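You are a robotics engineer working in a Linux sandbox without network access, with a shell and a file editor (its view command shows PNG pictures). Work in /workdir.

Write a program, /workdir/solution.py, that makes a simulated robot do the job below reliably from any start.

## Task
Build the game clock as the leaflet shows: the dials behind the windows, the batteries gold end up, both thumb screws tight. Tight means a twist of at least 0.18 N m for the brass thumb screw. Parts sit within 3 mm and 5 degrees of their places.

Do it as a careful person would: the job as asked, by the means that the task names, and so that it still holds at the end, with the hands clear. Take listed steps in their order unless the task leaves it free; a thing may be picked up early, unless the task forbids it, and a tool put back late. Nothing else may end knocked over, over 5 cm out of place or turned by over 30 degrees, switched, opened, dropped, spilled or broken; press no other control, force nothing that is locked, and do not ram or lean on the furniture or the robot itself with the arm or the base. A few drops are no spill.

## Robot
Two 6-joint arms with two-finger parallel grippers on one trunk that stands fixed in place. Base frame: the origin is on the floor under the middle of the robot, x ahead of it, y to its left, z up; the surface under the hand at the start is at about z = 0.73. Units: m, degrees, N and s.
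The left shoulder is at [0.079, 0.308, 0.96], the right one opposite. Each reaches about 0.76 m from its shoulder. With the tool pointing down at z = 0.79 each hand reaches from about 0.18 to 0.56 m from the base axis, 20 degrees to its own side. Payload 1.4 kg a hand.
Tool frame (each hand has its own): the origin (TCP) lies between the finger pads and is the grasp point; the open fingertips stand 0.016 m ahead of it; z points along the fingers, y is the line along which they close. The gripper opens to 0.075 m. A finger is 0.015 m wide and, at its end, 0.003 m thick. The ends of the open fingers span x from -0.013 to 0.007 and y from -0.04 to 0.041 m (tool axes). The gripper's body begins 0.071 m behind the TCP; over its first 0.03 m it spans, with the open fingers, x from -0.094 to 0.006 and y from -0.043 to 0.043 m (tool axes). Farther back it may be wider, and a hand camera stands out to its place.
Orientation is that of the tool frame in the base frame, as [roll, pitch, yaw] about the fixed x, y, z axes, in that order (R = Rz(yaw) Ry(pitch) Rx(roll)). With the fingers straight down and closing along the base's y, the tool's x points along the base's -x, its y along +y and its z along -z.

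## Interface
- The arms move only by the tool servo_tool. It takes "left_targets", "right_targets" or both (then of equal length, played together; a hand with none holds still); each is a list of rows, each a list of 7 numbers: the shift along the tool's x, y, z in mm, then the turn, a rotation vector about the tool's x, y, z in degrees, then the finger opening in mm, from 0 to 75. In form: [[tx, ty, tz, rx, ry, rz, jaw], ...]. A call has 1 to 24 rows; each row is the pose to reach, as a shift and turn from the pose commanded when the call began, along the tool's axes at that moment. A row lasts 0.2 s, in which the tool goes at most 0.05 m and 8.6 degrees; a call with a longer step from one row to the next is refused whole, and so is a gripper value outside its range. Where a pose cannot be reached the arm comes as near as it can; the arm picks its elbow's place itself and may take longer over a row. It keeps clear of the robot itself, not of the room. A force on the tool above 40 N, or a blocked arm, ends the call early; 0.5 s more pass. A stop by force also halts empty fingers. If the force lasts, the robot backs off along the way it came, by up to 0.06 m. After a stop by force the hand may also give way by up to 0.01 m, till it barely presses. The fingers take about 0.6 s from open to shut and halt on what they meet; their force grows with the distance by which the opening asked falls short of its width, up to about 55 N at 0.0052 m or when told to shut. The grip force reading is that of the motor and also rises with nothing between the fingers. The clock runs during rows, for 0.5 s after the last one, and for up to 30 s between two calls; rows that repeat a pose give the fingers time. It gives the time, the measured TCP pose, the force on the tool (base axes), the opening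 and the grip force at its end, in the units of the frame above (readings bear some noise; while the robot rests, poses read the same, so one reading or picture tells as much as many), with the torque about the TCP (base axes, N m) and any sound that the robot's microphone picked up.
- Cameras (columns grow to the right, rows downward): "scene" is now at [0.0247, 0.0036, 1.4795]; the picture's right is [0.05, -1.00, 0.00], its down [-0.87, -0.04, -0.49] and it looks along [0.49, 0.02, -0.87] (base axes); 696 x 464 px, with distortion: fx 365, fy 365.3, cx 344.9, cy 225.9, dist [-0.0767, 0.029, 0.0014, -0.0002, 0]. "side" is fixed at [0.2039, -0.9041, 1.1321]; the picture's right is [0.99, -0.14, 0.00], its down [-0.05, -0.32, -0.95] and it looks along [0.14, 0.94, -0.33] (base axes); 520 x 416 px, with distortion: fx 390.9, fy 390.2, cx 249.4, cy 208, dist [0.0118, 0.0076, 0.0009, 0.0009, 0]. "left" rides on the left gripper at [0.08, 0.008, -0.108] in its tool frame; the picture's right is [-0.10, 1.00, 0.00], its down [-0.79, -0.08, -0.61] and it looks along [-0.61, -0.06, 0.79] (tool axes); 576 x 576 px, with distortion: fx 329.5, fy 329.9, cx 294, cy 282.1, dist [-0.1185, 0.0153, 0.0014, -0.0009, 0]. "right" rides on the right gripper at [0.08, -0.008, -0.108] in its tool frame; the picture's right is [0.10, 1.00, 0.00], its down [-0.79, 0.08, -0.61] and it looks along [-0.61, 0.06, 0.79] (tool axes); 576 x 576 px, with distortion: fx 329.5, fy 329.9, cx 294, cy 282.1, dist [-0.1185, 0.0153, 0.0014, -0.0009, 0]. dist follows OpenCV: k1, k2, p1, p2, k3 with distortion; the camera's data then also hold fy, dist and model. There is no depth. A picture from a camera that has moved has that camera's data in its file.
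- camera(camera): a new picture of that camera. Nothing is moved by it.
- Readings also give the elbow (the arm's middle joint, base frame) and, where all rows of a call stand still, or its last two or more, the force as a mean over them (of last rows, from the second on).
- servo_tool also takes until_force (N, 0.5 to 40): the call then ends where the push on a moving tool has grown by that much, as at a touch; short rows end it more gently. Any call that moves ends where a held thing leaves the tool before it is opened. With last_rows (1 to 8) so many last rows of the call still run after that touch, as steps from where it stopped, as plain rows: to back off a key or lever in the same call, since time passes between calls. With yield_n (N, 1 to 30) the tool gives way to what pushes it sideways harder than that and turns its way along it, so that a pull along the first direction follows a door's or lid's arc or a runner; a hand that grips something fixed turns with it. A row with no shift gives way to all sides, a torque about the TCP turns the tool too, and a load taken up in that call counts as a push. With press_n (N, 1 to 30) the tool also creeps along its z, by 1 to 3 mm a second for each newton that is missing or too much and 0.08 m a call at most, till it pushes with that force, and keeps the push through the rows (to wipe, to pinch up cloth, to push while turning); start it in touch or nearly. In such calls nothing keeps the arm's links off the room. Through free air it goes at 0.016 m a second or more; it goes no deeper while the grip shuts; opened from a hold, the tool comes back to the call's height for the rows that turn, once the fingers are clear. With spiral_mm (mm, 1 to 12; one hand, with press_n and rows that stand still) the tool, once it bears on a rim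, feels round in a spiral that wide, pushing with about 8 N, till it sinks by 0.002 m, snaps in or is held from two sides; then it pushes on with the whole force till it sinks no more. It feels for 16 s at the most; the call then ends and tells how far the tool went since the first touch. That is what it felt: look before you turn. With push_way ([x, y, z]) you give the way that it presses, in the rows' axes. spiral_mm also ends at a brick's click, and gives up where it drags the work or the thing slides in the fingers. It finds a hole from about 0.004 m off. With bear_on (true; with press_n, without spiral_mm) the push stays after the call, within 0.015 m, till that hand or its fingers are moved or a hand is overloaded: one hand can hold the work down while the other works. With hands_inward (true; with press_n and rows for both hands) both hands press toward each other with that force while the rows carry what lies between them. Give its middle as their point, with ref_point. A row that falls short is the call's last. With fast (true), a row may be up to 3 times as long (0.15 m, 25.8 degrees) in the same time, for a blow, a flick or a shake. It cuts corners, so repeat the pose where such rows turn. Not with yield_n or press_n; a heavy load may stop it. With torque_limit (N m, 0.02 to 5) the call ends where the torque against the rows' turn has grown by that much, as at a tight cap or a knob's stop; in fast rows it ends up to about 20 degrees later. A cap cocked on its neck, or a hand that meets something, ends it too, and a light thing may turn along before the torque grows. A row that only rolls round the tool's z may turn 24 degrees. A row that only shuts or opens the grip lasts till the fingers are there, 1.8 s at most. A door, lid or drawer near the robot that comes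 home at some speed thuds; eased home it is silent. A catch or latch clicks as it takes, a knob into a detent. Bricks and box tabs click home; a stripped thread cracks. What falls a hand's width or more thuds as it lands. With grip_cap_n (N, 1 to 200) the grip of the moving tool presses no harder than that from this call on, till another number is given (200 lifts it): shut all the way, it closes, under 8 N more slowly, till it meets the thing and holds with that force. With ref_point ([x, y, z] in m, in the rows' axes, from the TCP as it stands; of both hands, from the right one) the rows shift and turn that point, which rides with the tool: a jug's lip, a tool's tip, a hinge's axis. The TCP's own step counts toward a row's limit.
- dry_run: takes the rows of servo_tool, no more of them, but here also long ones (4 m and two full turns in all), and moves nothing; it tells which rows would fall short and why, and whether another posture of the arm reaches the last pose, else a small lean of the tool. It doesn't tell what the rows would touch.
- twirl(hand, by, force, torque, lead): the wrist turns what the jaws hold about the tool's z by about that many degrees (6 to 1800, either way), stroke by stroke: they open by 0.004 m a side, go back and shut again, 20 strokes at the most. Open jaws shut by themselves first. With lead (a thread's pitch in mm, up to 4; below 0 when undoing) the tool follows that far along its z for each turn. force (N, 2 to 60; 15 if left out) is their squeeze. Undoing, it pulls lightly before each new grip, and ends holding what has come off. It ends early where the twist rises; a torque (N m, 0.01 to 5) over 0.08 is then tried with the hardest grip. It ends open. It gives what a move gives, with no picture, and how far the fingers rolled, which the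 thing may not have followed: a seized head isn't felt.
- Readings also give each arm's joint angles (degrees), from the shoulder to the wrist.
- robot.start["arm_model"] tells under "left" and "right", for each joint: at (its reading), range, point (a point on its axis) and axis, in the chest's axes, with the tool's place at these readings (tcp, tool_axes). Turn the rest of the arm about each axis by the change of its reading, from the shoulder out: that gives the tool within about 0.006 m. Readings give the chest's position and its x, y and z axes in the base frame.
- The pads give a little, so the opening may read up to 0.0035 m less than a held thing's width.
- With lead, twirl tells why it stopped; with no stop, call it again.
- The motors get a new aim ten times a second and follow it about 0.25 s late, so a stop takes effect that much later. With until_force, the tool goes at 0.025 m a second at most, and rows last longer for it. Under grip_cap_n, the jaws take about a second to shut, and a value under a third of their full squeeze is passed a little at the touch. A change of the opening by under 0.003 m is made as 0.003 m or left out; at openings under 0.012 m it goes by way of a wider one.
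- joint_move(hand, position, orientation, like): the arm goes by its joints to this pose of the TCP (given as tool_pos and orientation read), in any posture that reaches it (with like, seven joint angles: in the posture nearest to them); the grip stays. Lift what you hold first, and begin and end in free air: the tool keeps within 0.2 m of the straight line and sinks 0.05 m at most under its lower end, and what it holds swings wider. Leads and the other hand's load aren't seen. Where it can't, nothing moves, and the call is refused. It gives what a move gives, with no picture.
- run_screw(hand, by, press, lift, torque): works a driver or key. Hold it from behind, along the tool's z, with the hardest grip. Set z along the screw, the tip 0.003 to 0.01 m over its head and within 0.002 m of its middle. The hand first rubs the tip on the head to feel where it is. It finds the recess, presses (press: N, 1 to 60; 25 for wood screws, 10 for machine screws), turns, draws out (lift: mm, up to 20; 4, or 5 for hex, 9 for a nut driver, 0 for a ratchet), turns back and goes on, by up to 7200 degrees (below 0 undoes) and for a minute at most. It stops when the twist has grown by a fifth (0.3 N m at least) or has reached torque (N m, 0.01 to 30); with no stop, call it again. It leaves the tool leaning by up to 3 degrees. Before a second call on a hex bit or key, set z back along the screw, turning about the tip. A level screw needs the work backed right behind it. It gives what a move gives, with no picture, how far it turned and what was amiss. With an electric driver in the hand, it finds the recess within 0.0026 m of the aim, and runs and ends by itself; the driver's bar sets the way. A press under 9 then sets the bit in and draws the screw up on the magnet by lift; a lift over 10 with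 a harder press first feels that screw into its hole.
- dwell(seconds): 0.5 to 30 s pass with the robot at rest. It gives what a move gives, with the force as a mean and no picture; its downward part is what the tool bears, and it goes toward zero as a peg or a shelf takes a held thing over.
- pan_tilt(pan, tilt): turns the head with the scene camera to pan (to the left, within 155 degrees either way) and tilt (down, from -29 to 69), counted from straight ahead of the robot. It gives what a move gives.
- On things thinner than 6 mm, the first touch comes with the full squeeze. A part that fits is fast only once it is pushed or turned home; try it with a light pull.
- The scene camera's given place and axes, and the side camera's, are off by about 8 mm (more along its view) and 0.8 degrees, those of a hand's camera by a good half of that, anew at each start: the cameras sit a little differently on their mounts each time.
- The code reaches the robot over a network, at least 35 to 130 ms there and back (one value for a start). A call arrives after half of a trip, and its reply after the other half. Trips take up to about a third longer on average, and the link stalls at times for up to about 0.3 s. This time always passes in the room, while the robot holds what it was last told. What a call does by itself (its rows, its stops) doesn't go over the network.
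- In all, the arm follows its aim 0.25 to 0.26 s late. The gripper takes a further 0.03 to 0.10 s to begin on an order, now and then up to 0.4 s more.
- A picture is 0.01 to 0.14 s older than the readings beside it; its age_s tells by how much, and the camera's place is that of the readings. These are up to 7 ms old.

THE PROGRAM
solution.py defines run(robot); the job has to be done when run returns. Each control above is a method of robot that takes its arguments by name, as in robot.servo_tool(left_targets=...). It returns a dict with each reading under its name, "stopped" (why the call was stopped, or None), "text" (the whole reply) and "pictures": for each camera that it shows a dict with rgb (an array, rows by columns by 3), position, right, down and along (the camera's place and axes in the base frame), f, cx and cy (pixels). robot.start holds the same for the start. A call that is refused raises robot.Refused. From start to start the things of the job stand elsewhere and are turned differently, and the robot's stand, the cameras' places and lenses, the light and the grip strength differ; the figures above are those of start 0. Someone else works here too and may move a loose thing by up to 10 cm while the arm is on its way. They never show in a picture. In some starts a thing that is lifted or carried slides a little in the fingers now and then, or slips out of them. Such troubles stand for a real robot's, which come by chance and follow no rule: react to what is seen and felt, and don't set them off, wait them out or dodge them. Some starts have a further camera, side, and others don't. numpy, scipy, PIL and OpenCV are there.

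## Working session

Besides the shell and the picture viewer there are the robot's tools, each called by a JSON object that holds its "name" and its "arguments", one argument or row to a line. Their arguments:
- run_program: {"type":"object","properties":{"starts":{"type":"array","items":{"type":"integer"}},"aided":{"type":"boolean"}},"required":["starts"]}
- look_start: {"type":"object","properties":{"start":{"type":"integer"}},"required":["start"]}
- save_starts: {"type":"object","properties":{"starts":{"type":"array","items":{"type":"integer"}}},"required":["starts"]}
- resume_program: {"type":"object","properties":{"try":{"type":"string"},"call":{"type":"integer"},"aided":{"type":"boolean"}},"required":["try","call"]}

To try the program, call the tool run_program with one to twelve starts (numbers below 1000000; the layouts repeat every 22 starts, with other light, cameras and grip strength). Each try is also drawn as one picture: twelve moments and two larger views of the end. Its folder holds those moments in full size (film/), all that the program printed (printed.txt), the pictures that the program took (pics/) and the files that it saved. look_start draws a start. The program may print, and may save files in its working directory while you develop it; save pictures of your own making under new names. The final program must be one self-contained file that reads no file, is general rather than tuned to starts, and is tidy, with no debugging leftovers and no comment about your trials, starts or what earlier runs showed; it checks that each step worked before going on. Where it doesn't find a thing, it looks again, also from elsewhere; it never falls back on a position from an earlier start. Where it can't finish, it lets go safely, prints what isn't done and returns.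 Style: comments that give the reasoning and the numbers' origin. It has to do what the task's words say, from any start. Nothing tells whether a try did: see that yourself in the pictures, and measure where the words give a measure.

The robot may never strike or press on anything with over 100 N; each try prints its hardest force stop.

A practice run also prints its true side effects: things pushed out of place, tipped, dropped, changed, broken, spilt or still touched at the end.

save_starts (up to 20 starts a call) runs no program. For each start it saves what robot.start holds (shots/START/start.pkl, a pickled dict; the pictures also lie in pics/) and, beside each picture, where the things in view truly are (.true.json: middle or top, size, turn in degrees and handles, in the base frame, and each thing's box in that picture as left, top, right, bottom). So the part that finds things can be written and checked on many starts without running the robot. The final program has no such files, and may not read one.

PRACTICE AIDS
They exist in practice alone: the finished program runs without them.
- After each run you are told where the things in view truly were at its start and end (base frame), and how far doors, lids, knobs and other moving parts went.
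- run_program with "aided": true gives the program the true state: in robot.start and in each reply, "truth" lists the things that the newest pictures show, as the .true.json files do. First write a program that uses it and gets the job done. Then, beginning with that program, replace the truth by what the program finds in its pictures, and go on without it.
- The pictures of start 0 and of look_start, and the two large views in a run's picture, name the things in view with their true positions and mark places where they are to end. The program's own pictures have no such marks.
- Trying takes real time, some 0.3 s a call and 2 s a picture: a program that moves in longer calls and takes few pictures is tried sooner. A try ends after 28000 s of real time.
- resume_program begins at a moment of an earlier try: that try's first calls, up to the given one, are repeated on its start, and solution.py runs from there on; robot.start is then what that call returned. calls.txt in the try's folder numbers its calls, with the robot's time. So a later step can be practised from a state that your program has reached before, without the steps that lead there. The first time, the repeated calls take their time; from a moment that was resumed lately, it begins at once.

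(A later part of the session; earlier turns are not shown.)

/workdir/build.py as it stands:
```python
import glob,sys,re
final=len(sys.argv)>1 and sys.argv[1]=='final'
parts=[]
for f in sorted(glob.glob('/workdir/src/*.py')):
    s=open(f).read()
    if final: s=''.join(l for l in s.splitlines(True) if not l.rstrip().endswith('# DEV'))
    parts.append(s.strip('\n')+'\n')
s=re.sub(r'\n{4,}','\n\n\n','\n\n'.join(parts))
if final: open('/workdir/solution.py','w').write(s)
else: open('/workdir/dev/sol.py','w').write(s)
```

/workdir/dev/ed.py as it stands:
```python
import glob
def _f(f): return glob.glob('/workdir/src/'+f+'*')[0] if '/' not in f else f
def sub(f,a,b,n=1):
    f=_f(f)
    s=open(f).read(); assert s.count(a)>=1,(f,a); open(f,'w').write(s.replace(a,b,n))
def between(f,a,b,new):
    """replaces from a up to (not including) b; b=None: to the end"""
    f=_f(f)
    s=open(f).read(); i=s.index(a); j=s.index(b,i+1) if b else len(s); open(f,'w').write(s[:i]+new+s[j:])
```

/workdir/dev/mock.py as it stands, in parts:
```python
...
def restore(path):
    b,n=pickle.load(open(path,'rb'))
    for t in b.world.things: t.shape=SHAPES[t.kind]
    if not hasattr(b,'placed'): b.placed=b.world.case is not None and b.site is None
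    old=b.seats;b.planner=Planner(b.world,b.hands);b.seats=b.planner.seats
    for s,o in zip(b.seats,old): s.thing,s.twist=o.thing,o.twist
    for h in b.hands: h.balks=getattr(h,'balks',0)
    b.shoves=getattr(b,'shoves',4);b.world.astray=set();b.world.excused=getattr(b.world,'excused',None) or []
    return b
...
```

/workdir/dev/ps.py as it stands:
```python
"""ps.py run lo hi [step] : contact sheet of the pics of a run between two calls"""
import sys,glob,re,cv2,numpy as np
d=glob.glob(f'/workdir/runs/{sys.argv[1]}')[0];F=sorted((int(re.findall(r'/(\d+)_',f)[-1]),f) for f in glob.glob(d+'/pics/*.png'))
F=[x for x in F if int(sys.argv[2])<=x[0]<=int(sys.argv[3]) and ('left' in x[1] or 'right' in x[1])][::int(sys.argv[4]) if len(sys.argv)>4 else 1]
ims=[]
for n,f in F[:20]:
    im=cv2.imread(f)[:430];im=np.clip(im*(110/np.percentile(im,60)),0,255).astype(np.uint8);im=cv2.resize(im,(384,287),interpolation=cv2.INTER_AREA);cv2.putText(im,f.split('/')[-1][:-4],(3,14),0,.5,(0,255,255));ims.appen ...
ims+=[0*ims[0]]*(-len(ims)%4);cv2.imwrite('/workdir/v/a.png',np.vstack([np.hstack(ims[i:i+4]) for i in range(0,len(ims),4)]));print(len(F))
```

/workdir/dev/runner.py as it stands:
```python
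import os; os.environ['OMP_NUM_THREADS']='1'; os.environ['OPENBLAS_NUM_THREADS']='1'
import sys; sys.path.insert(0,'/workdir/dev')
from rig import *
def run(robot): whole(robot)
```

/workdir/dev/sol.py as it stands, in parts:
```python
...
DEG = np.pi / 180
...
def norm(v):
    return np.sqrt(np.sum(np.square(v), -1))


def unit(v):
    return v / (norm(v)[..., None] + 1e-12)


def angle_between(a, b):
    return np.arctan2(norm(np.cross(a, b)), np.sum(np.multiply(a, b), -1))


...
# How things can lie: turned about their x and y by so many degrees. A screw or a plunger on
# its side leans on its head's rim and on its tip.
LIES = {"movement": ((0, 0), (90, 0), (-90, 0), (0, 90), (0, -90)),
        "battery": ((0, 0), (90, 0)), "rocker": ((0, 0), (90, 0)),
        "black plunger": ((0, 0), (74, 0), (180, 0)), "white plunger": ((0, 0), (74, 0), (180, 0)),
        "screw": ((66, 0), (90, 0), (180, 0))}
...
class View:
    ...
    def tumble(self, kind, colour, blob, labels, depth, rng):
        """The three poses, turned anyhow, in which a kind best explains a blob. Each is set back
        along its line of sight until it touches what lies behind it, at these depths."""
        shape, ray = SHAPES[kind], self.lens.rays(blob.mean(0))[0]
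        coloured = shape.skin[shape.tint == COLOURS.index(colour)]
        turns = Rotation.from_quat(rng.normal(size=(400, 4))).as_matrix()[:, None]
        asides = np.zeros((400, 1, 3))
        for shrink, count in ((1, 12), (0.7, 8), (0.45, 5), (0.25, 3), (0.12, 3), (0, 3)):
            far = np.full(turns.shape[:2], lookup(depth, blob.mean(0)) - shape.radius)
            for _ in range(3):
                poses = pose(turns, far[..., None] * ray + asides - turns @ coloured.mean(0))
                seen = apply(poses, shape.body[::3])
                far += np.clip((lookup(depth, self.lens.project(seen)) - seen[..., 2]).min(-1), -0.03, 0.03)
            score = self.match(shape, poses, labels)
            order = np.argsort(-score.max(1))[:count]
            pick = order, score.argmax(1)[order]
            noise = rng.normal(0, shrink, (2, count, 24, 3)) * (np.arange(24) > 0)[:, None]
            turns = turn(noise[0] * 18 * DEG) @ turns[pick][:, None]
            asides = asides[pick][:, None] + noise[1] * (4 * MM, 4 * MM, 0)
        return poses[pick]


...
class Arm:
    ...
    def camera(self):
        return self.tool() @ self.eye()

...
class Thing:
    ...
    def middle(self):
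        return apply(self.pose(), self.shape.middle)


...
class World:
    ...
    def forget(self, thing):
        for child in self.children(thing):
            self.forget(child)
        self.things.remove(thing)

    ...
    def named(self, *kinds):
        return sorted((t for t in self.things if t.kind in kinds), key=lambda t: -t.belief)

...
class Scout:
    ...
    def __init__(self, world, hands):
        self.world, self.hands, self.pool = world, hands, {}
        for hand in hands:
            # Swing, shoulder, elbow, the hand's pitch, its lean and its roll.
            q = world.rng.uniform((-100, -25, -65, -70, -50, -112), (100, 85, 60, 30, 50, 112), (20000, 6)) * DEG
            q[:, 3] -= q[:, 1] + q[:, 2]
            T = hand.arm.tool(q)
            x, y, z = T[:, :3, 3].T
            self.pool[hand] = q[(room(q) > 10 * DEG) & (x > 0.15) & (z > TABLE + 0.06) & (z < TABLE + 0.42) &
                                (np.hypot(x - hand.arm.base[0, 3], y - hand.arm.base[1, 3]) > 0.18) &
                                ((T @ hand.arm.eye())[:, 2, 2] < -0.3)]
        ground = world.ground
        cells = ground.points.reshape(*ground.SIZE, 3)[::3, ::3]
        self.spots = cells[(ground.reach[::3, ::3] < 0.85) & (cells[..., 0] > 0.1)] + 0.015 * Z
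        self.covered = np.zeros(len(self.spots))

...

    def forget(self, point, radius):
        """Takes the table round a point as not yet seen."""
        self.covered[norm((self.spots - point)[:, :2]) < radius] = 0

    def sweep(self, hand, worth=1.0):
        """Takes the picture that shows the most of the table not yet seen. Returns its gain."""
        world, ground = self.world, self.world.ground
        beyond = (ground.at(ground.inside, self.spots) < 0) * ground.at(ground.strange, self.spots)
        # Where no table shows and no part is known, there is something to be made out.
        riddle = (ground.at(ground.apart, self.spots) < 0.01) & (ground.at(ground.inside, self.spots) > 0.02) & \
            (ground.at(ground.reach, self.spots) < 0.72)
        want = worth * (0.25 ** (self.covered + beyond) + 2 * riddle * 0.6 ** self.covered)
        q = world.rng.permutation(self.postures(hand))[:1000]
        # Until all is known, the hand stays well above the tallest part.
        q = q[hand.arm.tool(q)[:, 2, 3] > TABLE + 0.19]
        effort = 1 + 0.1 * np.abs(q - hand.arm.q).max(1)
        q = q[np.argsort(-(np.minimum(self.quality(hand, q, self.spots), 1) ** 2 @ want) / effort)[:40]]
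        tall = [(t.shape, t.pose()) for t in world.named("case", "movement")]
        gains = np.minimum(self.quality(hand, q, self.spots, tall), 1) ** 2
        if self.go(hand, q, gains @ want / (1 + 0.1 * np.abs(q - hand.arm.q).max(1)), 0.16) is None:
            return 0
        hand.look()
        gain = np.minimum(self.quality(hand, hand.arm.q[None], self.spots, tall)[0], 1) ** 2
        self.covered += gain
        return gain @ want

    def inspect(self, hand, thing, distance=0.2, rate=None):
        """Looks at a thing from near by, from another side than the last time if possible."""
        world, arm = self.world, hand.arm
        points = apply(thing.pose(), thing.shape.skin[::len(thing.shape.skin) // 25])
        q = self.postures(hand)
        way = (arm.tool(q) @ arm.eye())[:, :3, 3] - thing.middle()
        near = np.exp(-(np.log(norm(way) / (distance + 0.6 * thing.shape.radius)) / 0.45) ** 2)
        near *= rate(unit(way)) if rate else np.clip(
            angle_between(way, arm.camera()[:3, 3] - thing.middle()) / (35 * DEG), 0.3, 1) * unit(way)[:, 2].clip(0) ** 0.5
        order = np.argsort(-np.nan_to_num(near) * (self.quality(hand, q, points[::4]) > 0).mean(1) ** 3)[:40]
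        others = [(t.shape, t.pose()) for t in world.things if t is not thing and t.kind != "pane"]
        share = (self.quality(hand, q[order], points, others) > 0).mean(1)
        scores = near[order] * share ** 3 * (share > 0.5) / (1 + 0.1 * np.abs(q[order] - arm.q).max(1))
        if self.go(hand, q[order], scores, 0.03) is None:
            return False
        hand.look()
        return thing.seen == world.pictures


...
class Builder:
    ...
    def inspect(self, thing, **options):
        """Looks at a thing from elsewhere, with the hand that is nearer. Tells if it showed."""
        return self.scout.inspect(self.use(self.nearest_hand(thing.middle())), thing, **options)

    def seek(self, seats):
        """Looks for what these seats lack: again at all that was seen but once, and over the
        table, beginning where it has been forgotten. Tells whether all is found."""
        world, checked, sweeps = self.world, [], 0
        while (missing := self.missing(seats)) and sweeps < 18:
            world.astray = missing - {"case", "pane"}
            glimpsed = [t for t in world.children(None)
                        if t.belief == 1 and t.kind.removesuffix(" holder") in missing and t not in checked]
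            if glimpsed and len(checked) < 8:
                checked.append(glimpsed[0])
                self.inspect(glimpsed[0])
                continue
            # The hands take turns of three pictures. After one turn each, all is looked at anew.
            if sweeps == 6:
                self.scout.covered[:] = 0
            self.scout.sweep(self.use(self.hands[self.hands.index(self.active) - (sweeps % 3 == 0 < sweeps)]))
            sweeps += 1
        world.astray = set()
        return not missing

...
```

View /workdir/v/a.png

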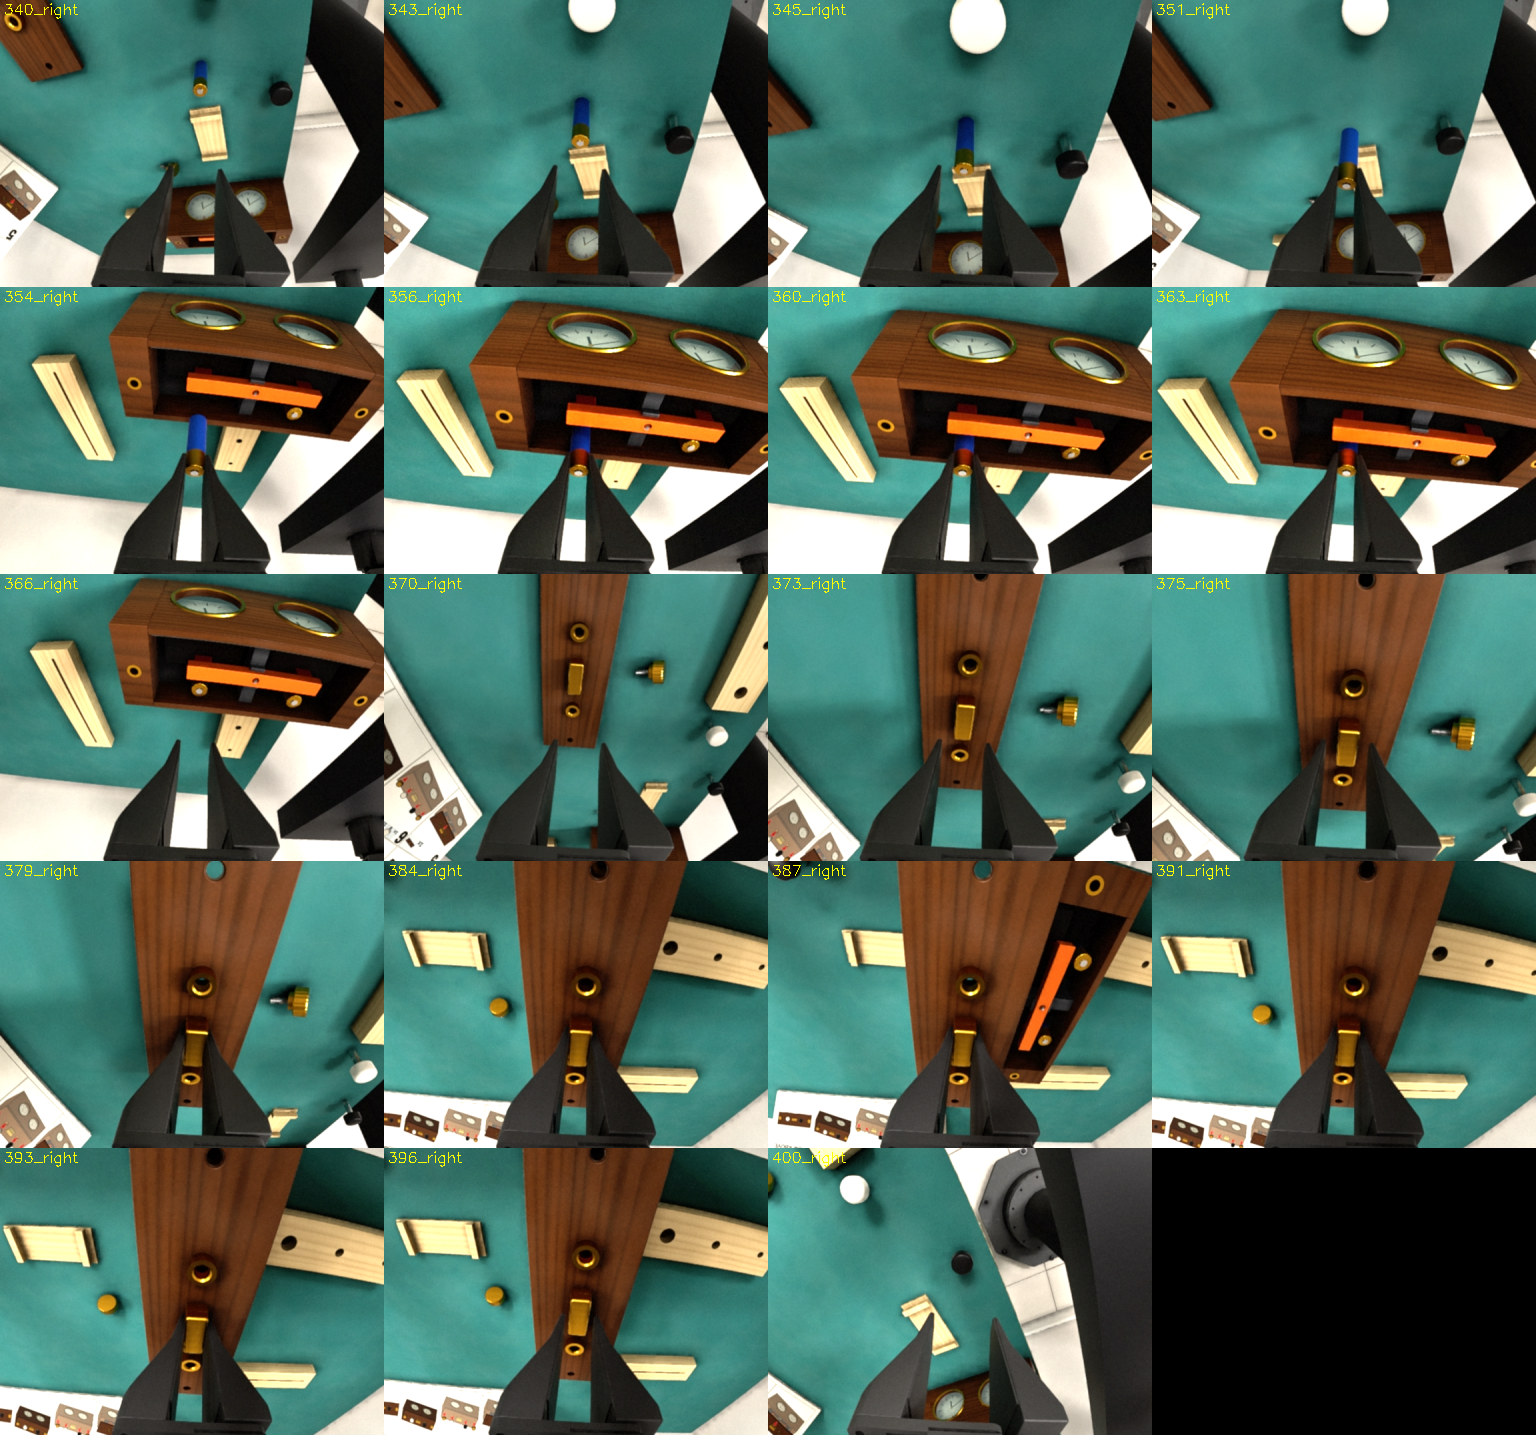

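```bash
cd /workdir/dev; python ps.py 034_start10 400 470
```

```text
17
```

View /workdir/v/a.png

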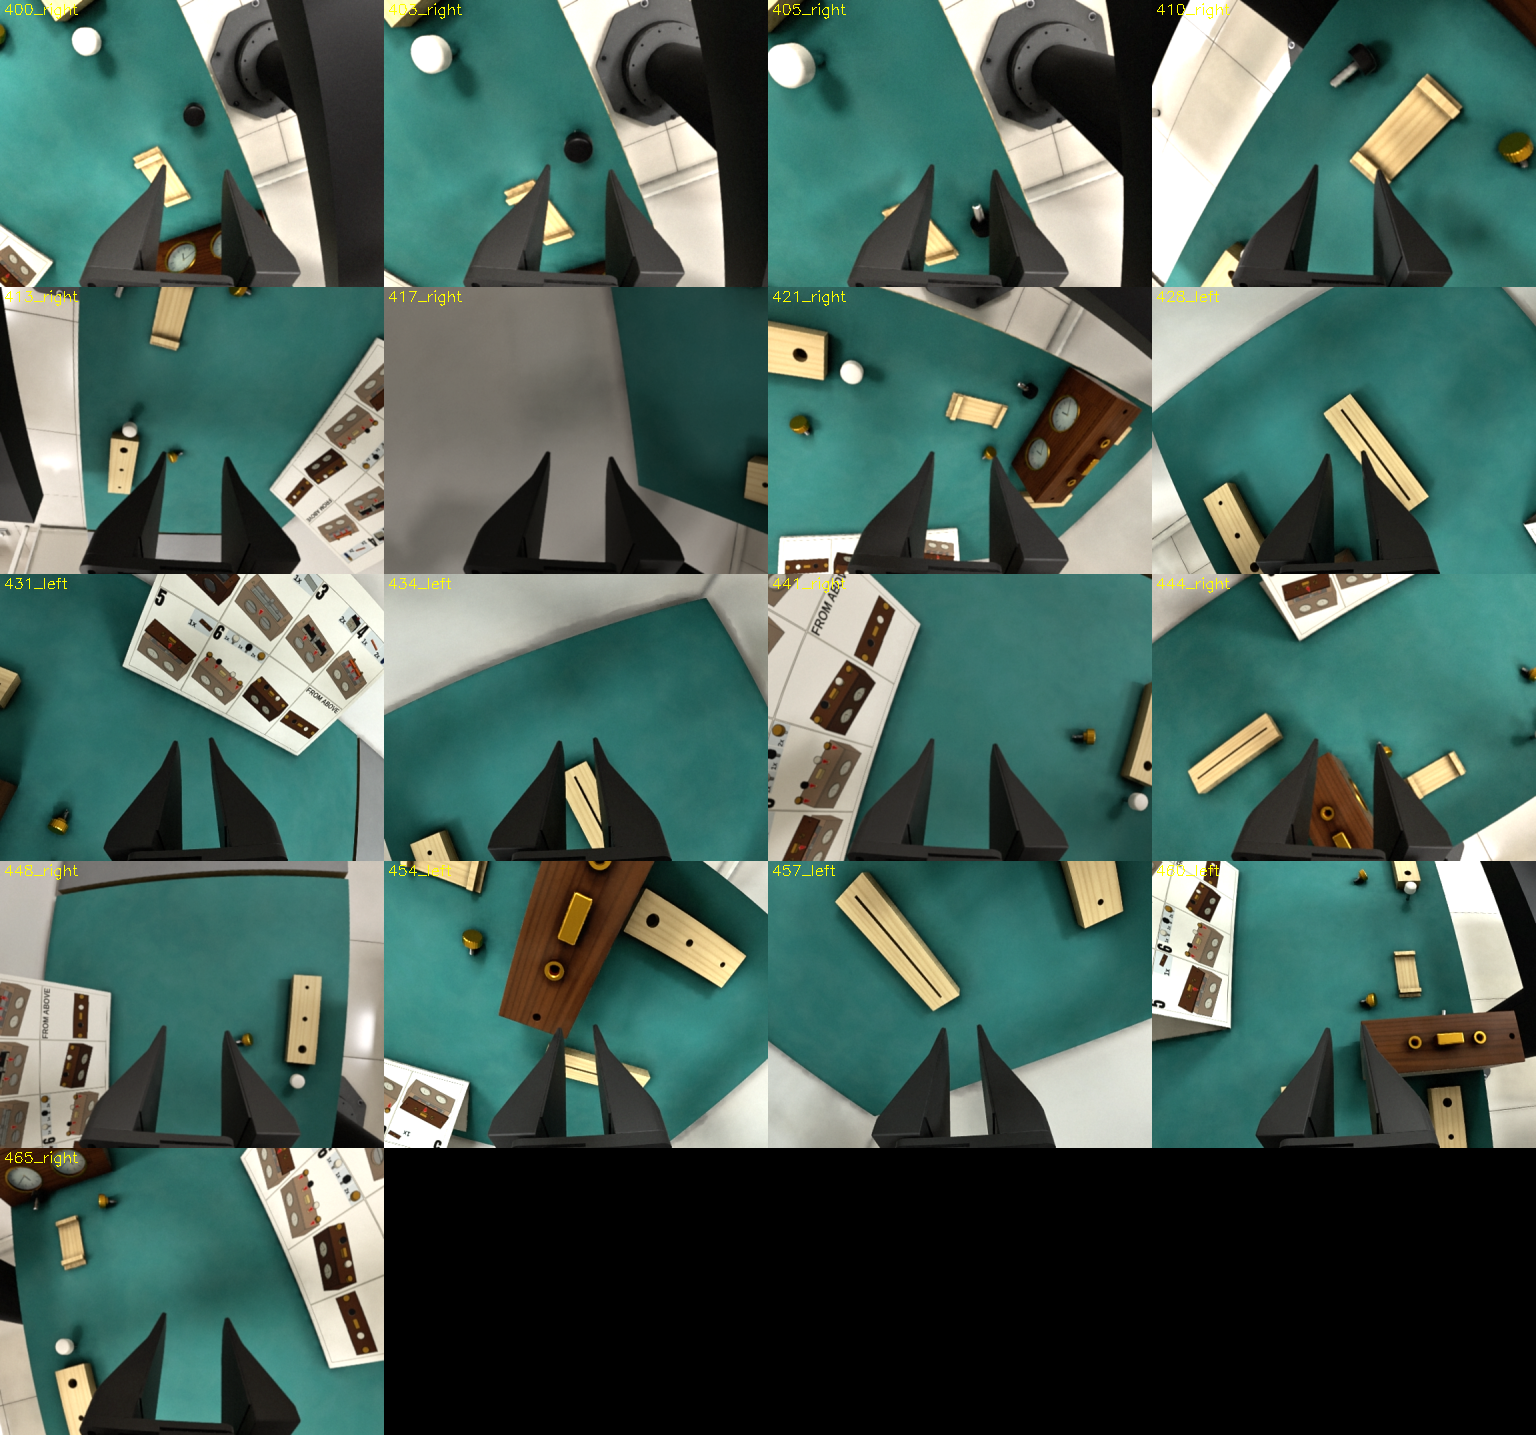

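```bash
cd /workdir/dev; python - <<'E'
from ed import *
sub('35','''"black plunger": ((0, 0), (74, 0), (180, 0)), "white plunger": ((0, 0), (74, 0), (180, 0)),''','''"black plunger": ((0, 0), (90, 0), (74, 0), (180, 0)), "white plunger": ((0, 0), (90, 0), (74, 0), (180, 0)),''')
sub('35','''# its side leans on its head's rim and on its tip.''','''# its side rests on its head like a wheel, or leans on that and on its tip.''')
between('65','    def forget(self, point, radius):','    def sweep(','''    def forget(self, point, radius):
        """Takes the table as not yet seen, above all round a point where something was lost."""
        self.covered[:] = 0
        self.lure = 0.05 + np.exp(-(norm((self.spots - point)[:, :2]) / radius) ** 2)

''')
sub('65','def sweep(self, hand, worth=1.0):','def sweep(self, hand):')
sub('65','want = worth * (','want = self.lure * (')
sub('65','''        self.covered = np.zeros(len(self.spots))''','''        self.covered, self.lure = np.zeros(len(self.spots)), 1.0''')
sub('65','world.named("case", "movement")','world.named("case", "closed case", "movement") if not isinstance(t.parent, Thing)')
sub('65','def inspect(self, hand, thing, distance=0.2, rate=None):','def inspect(self, hand, thing, distance=0.2):')
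between('65','        near *= rate(','        order = np','''        near *= np.clip(angle_between(way, arm.camera()[:3, 3] - thing.middle()) / (35 * DEG), 0.3, 1)
        near *= unit(way)[:, 2].clip(0) ** 0.5
''')
sub('85','''            if sweeps == 6:
''','''            if sweeps in (6, 12):
''')
for f in ('./mock.py','./rig.py'):
    sub(f,"b.shoves=getattr","b.scout.lure=getattr(b.scout,'lure',1.);b.shoves=getattr")
E
cd ..; python build.py; cat dev/drops.py | head -20; grep -H "was dropped" runs/*/log.txt runs/*/printed.txt | cut -c1-100 | sort | uniq -c | grep log
```

```text
"""drops.py runs: when things left the tool"""
from rr import *
for run in sys.argv[1:]:
  for d in sorted(glob.glob(f'/workdir/runs/{run}*')):
    if 'held thing left' not in open(d+'/log.txt').read(): continue
    R=[x[1] for x in load(os.path.basename(d)) if x[0]=='read'];n=0;since={}
    for a,b in zip(R,R[1:]):
        for h in('left','right'):
            if b[h+'_grip_force']>30 and b[h+'_width']>.001 and not(a[h+'_grip_force']>30 and a[h+'_width']>.001): since[h]=(b['time_s'],np.array(b[h+'_tool_pos']),b[h+'_width']);n+=1
            if b['stopped'] and 'held thing left' in b['stopped'] and h+' hand' in b['stopped']:
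                print(os.path.basename(d),h,'grip no',n,'t %.0f after %.1f s'%(b['time_s'],b['time_s']-since[h][0]),'w',since[h][2],b[h+'_width'],'moved',np.array(b[h+'_tool_pos'])-since[h][1],'at',b[h+'_tool_pos'])
      1 runs/031_start0/log.txt:The top was dropped.
      1 runs/032_start11/log.txt:The top was dropped.
      1 runs/032_start15/log.txt:The screw was dropped.
      2 runs/032_start9/log.txt:The case was dropped.
      1 runs/033_start11/log.txt:The movement was dropped.
      1 runs/033_start11/log.txt:The screw was dropped.
      1 runs/033_start17/log.txt:The case was dropped.
      1 runs/033_start17/log.txt:The movement was dropped.
      1 runs/033_start9/log.txt:The screw was dropped.
```

```bash
cd /workdir/dev; python drops.py 031 032 033 2>&1 | cut -c1-220; cp runner.py ../solution.py
```

```text
031_start0 right grip no 1 t 174 after 14.7 s w 0.0119 0.0178 moved [-0.1   0.01  0.01] at [0.4203, -0.0048, 0.8401]
031_start0 right grip no 8 t 520 after 5.9 s w 0.0334 0.0 moved [-0.08 -0.    0.21] at [0.5802, -0.2827, 0.981]
031_start0 left grip no 28 t 1144 after 17.4 s w 0.022 0.0 moved [0.   0.01 0.  ] at [0.4011, 0.0808, 0.8652]
032_start11 left grip no 9 t 971 after 168.7 s w 0.0136 0.0 moved [-0.35  0.52  0.31] at [0.2265, 0.4552, 1.0758]
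032_start15 left grip no 13 t 805 after 2.1 s w 0.0222 0.0 moved [ 0.   -0.    0.02] at [0.3826, 0.6046, 0.7784]
032_start3 left grip no 1 t 554 after 44.1 s w 0.0119 0.0177 moved [-0.18  0.49  0.02] at [0.3332, 0.7499, 0.8454]
032_start9 right grip no 3 t 245 after 2.6 s w 0.0118 0.0 moved [0.01 0.01 0.09] at [0.3955, 0.2851, 0.9277]
032_start9 left grip no 4 t 299 after 5.5 s w 0.0118 0.0 moved [ 0.01 -0.    0.11] at [0.3894, 0.2548, 0.9348]
033_start11 right grip no 3 t 544 after 3.4 s w 0.013 0.0 moved [-0.   -0.    0.04] at [0.4369, -0.1514, 0.8509]
033_start11 left grip no 17 t 1287 after 2.7 s w 0.0223 0.0 moved [0.   0.   0.03] at [0.4109, -0.078, 0.7878]
033_start17 right grip no 1 t 128 after 1.7 s w 0.012 0.0 moved [0.01 0.   0.04] at [0.5254, -0.0581, 0.8697]
033_start17 right grip no 5 t 422 after 6.6 s w 0.0091 0.0 moved [-0.05 -0.14  0.09] at [0.5607, -0.3607, 0.8991]
033_start9 right grip no 13 t 1032 after 2.1 s w 0.022 0.0 moved [ 0.   -0.    0.02] at [0.4856, -0.3589, 0.768]
```

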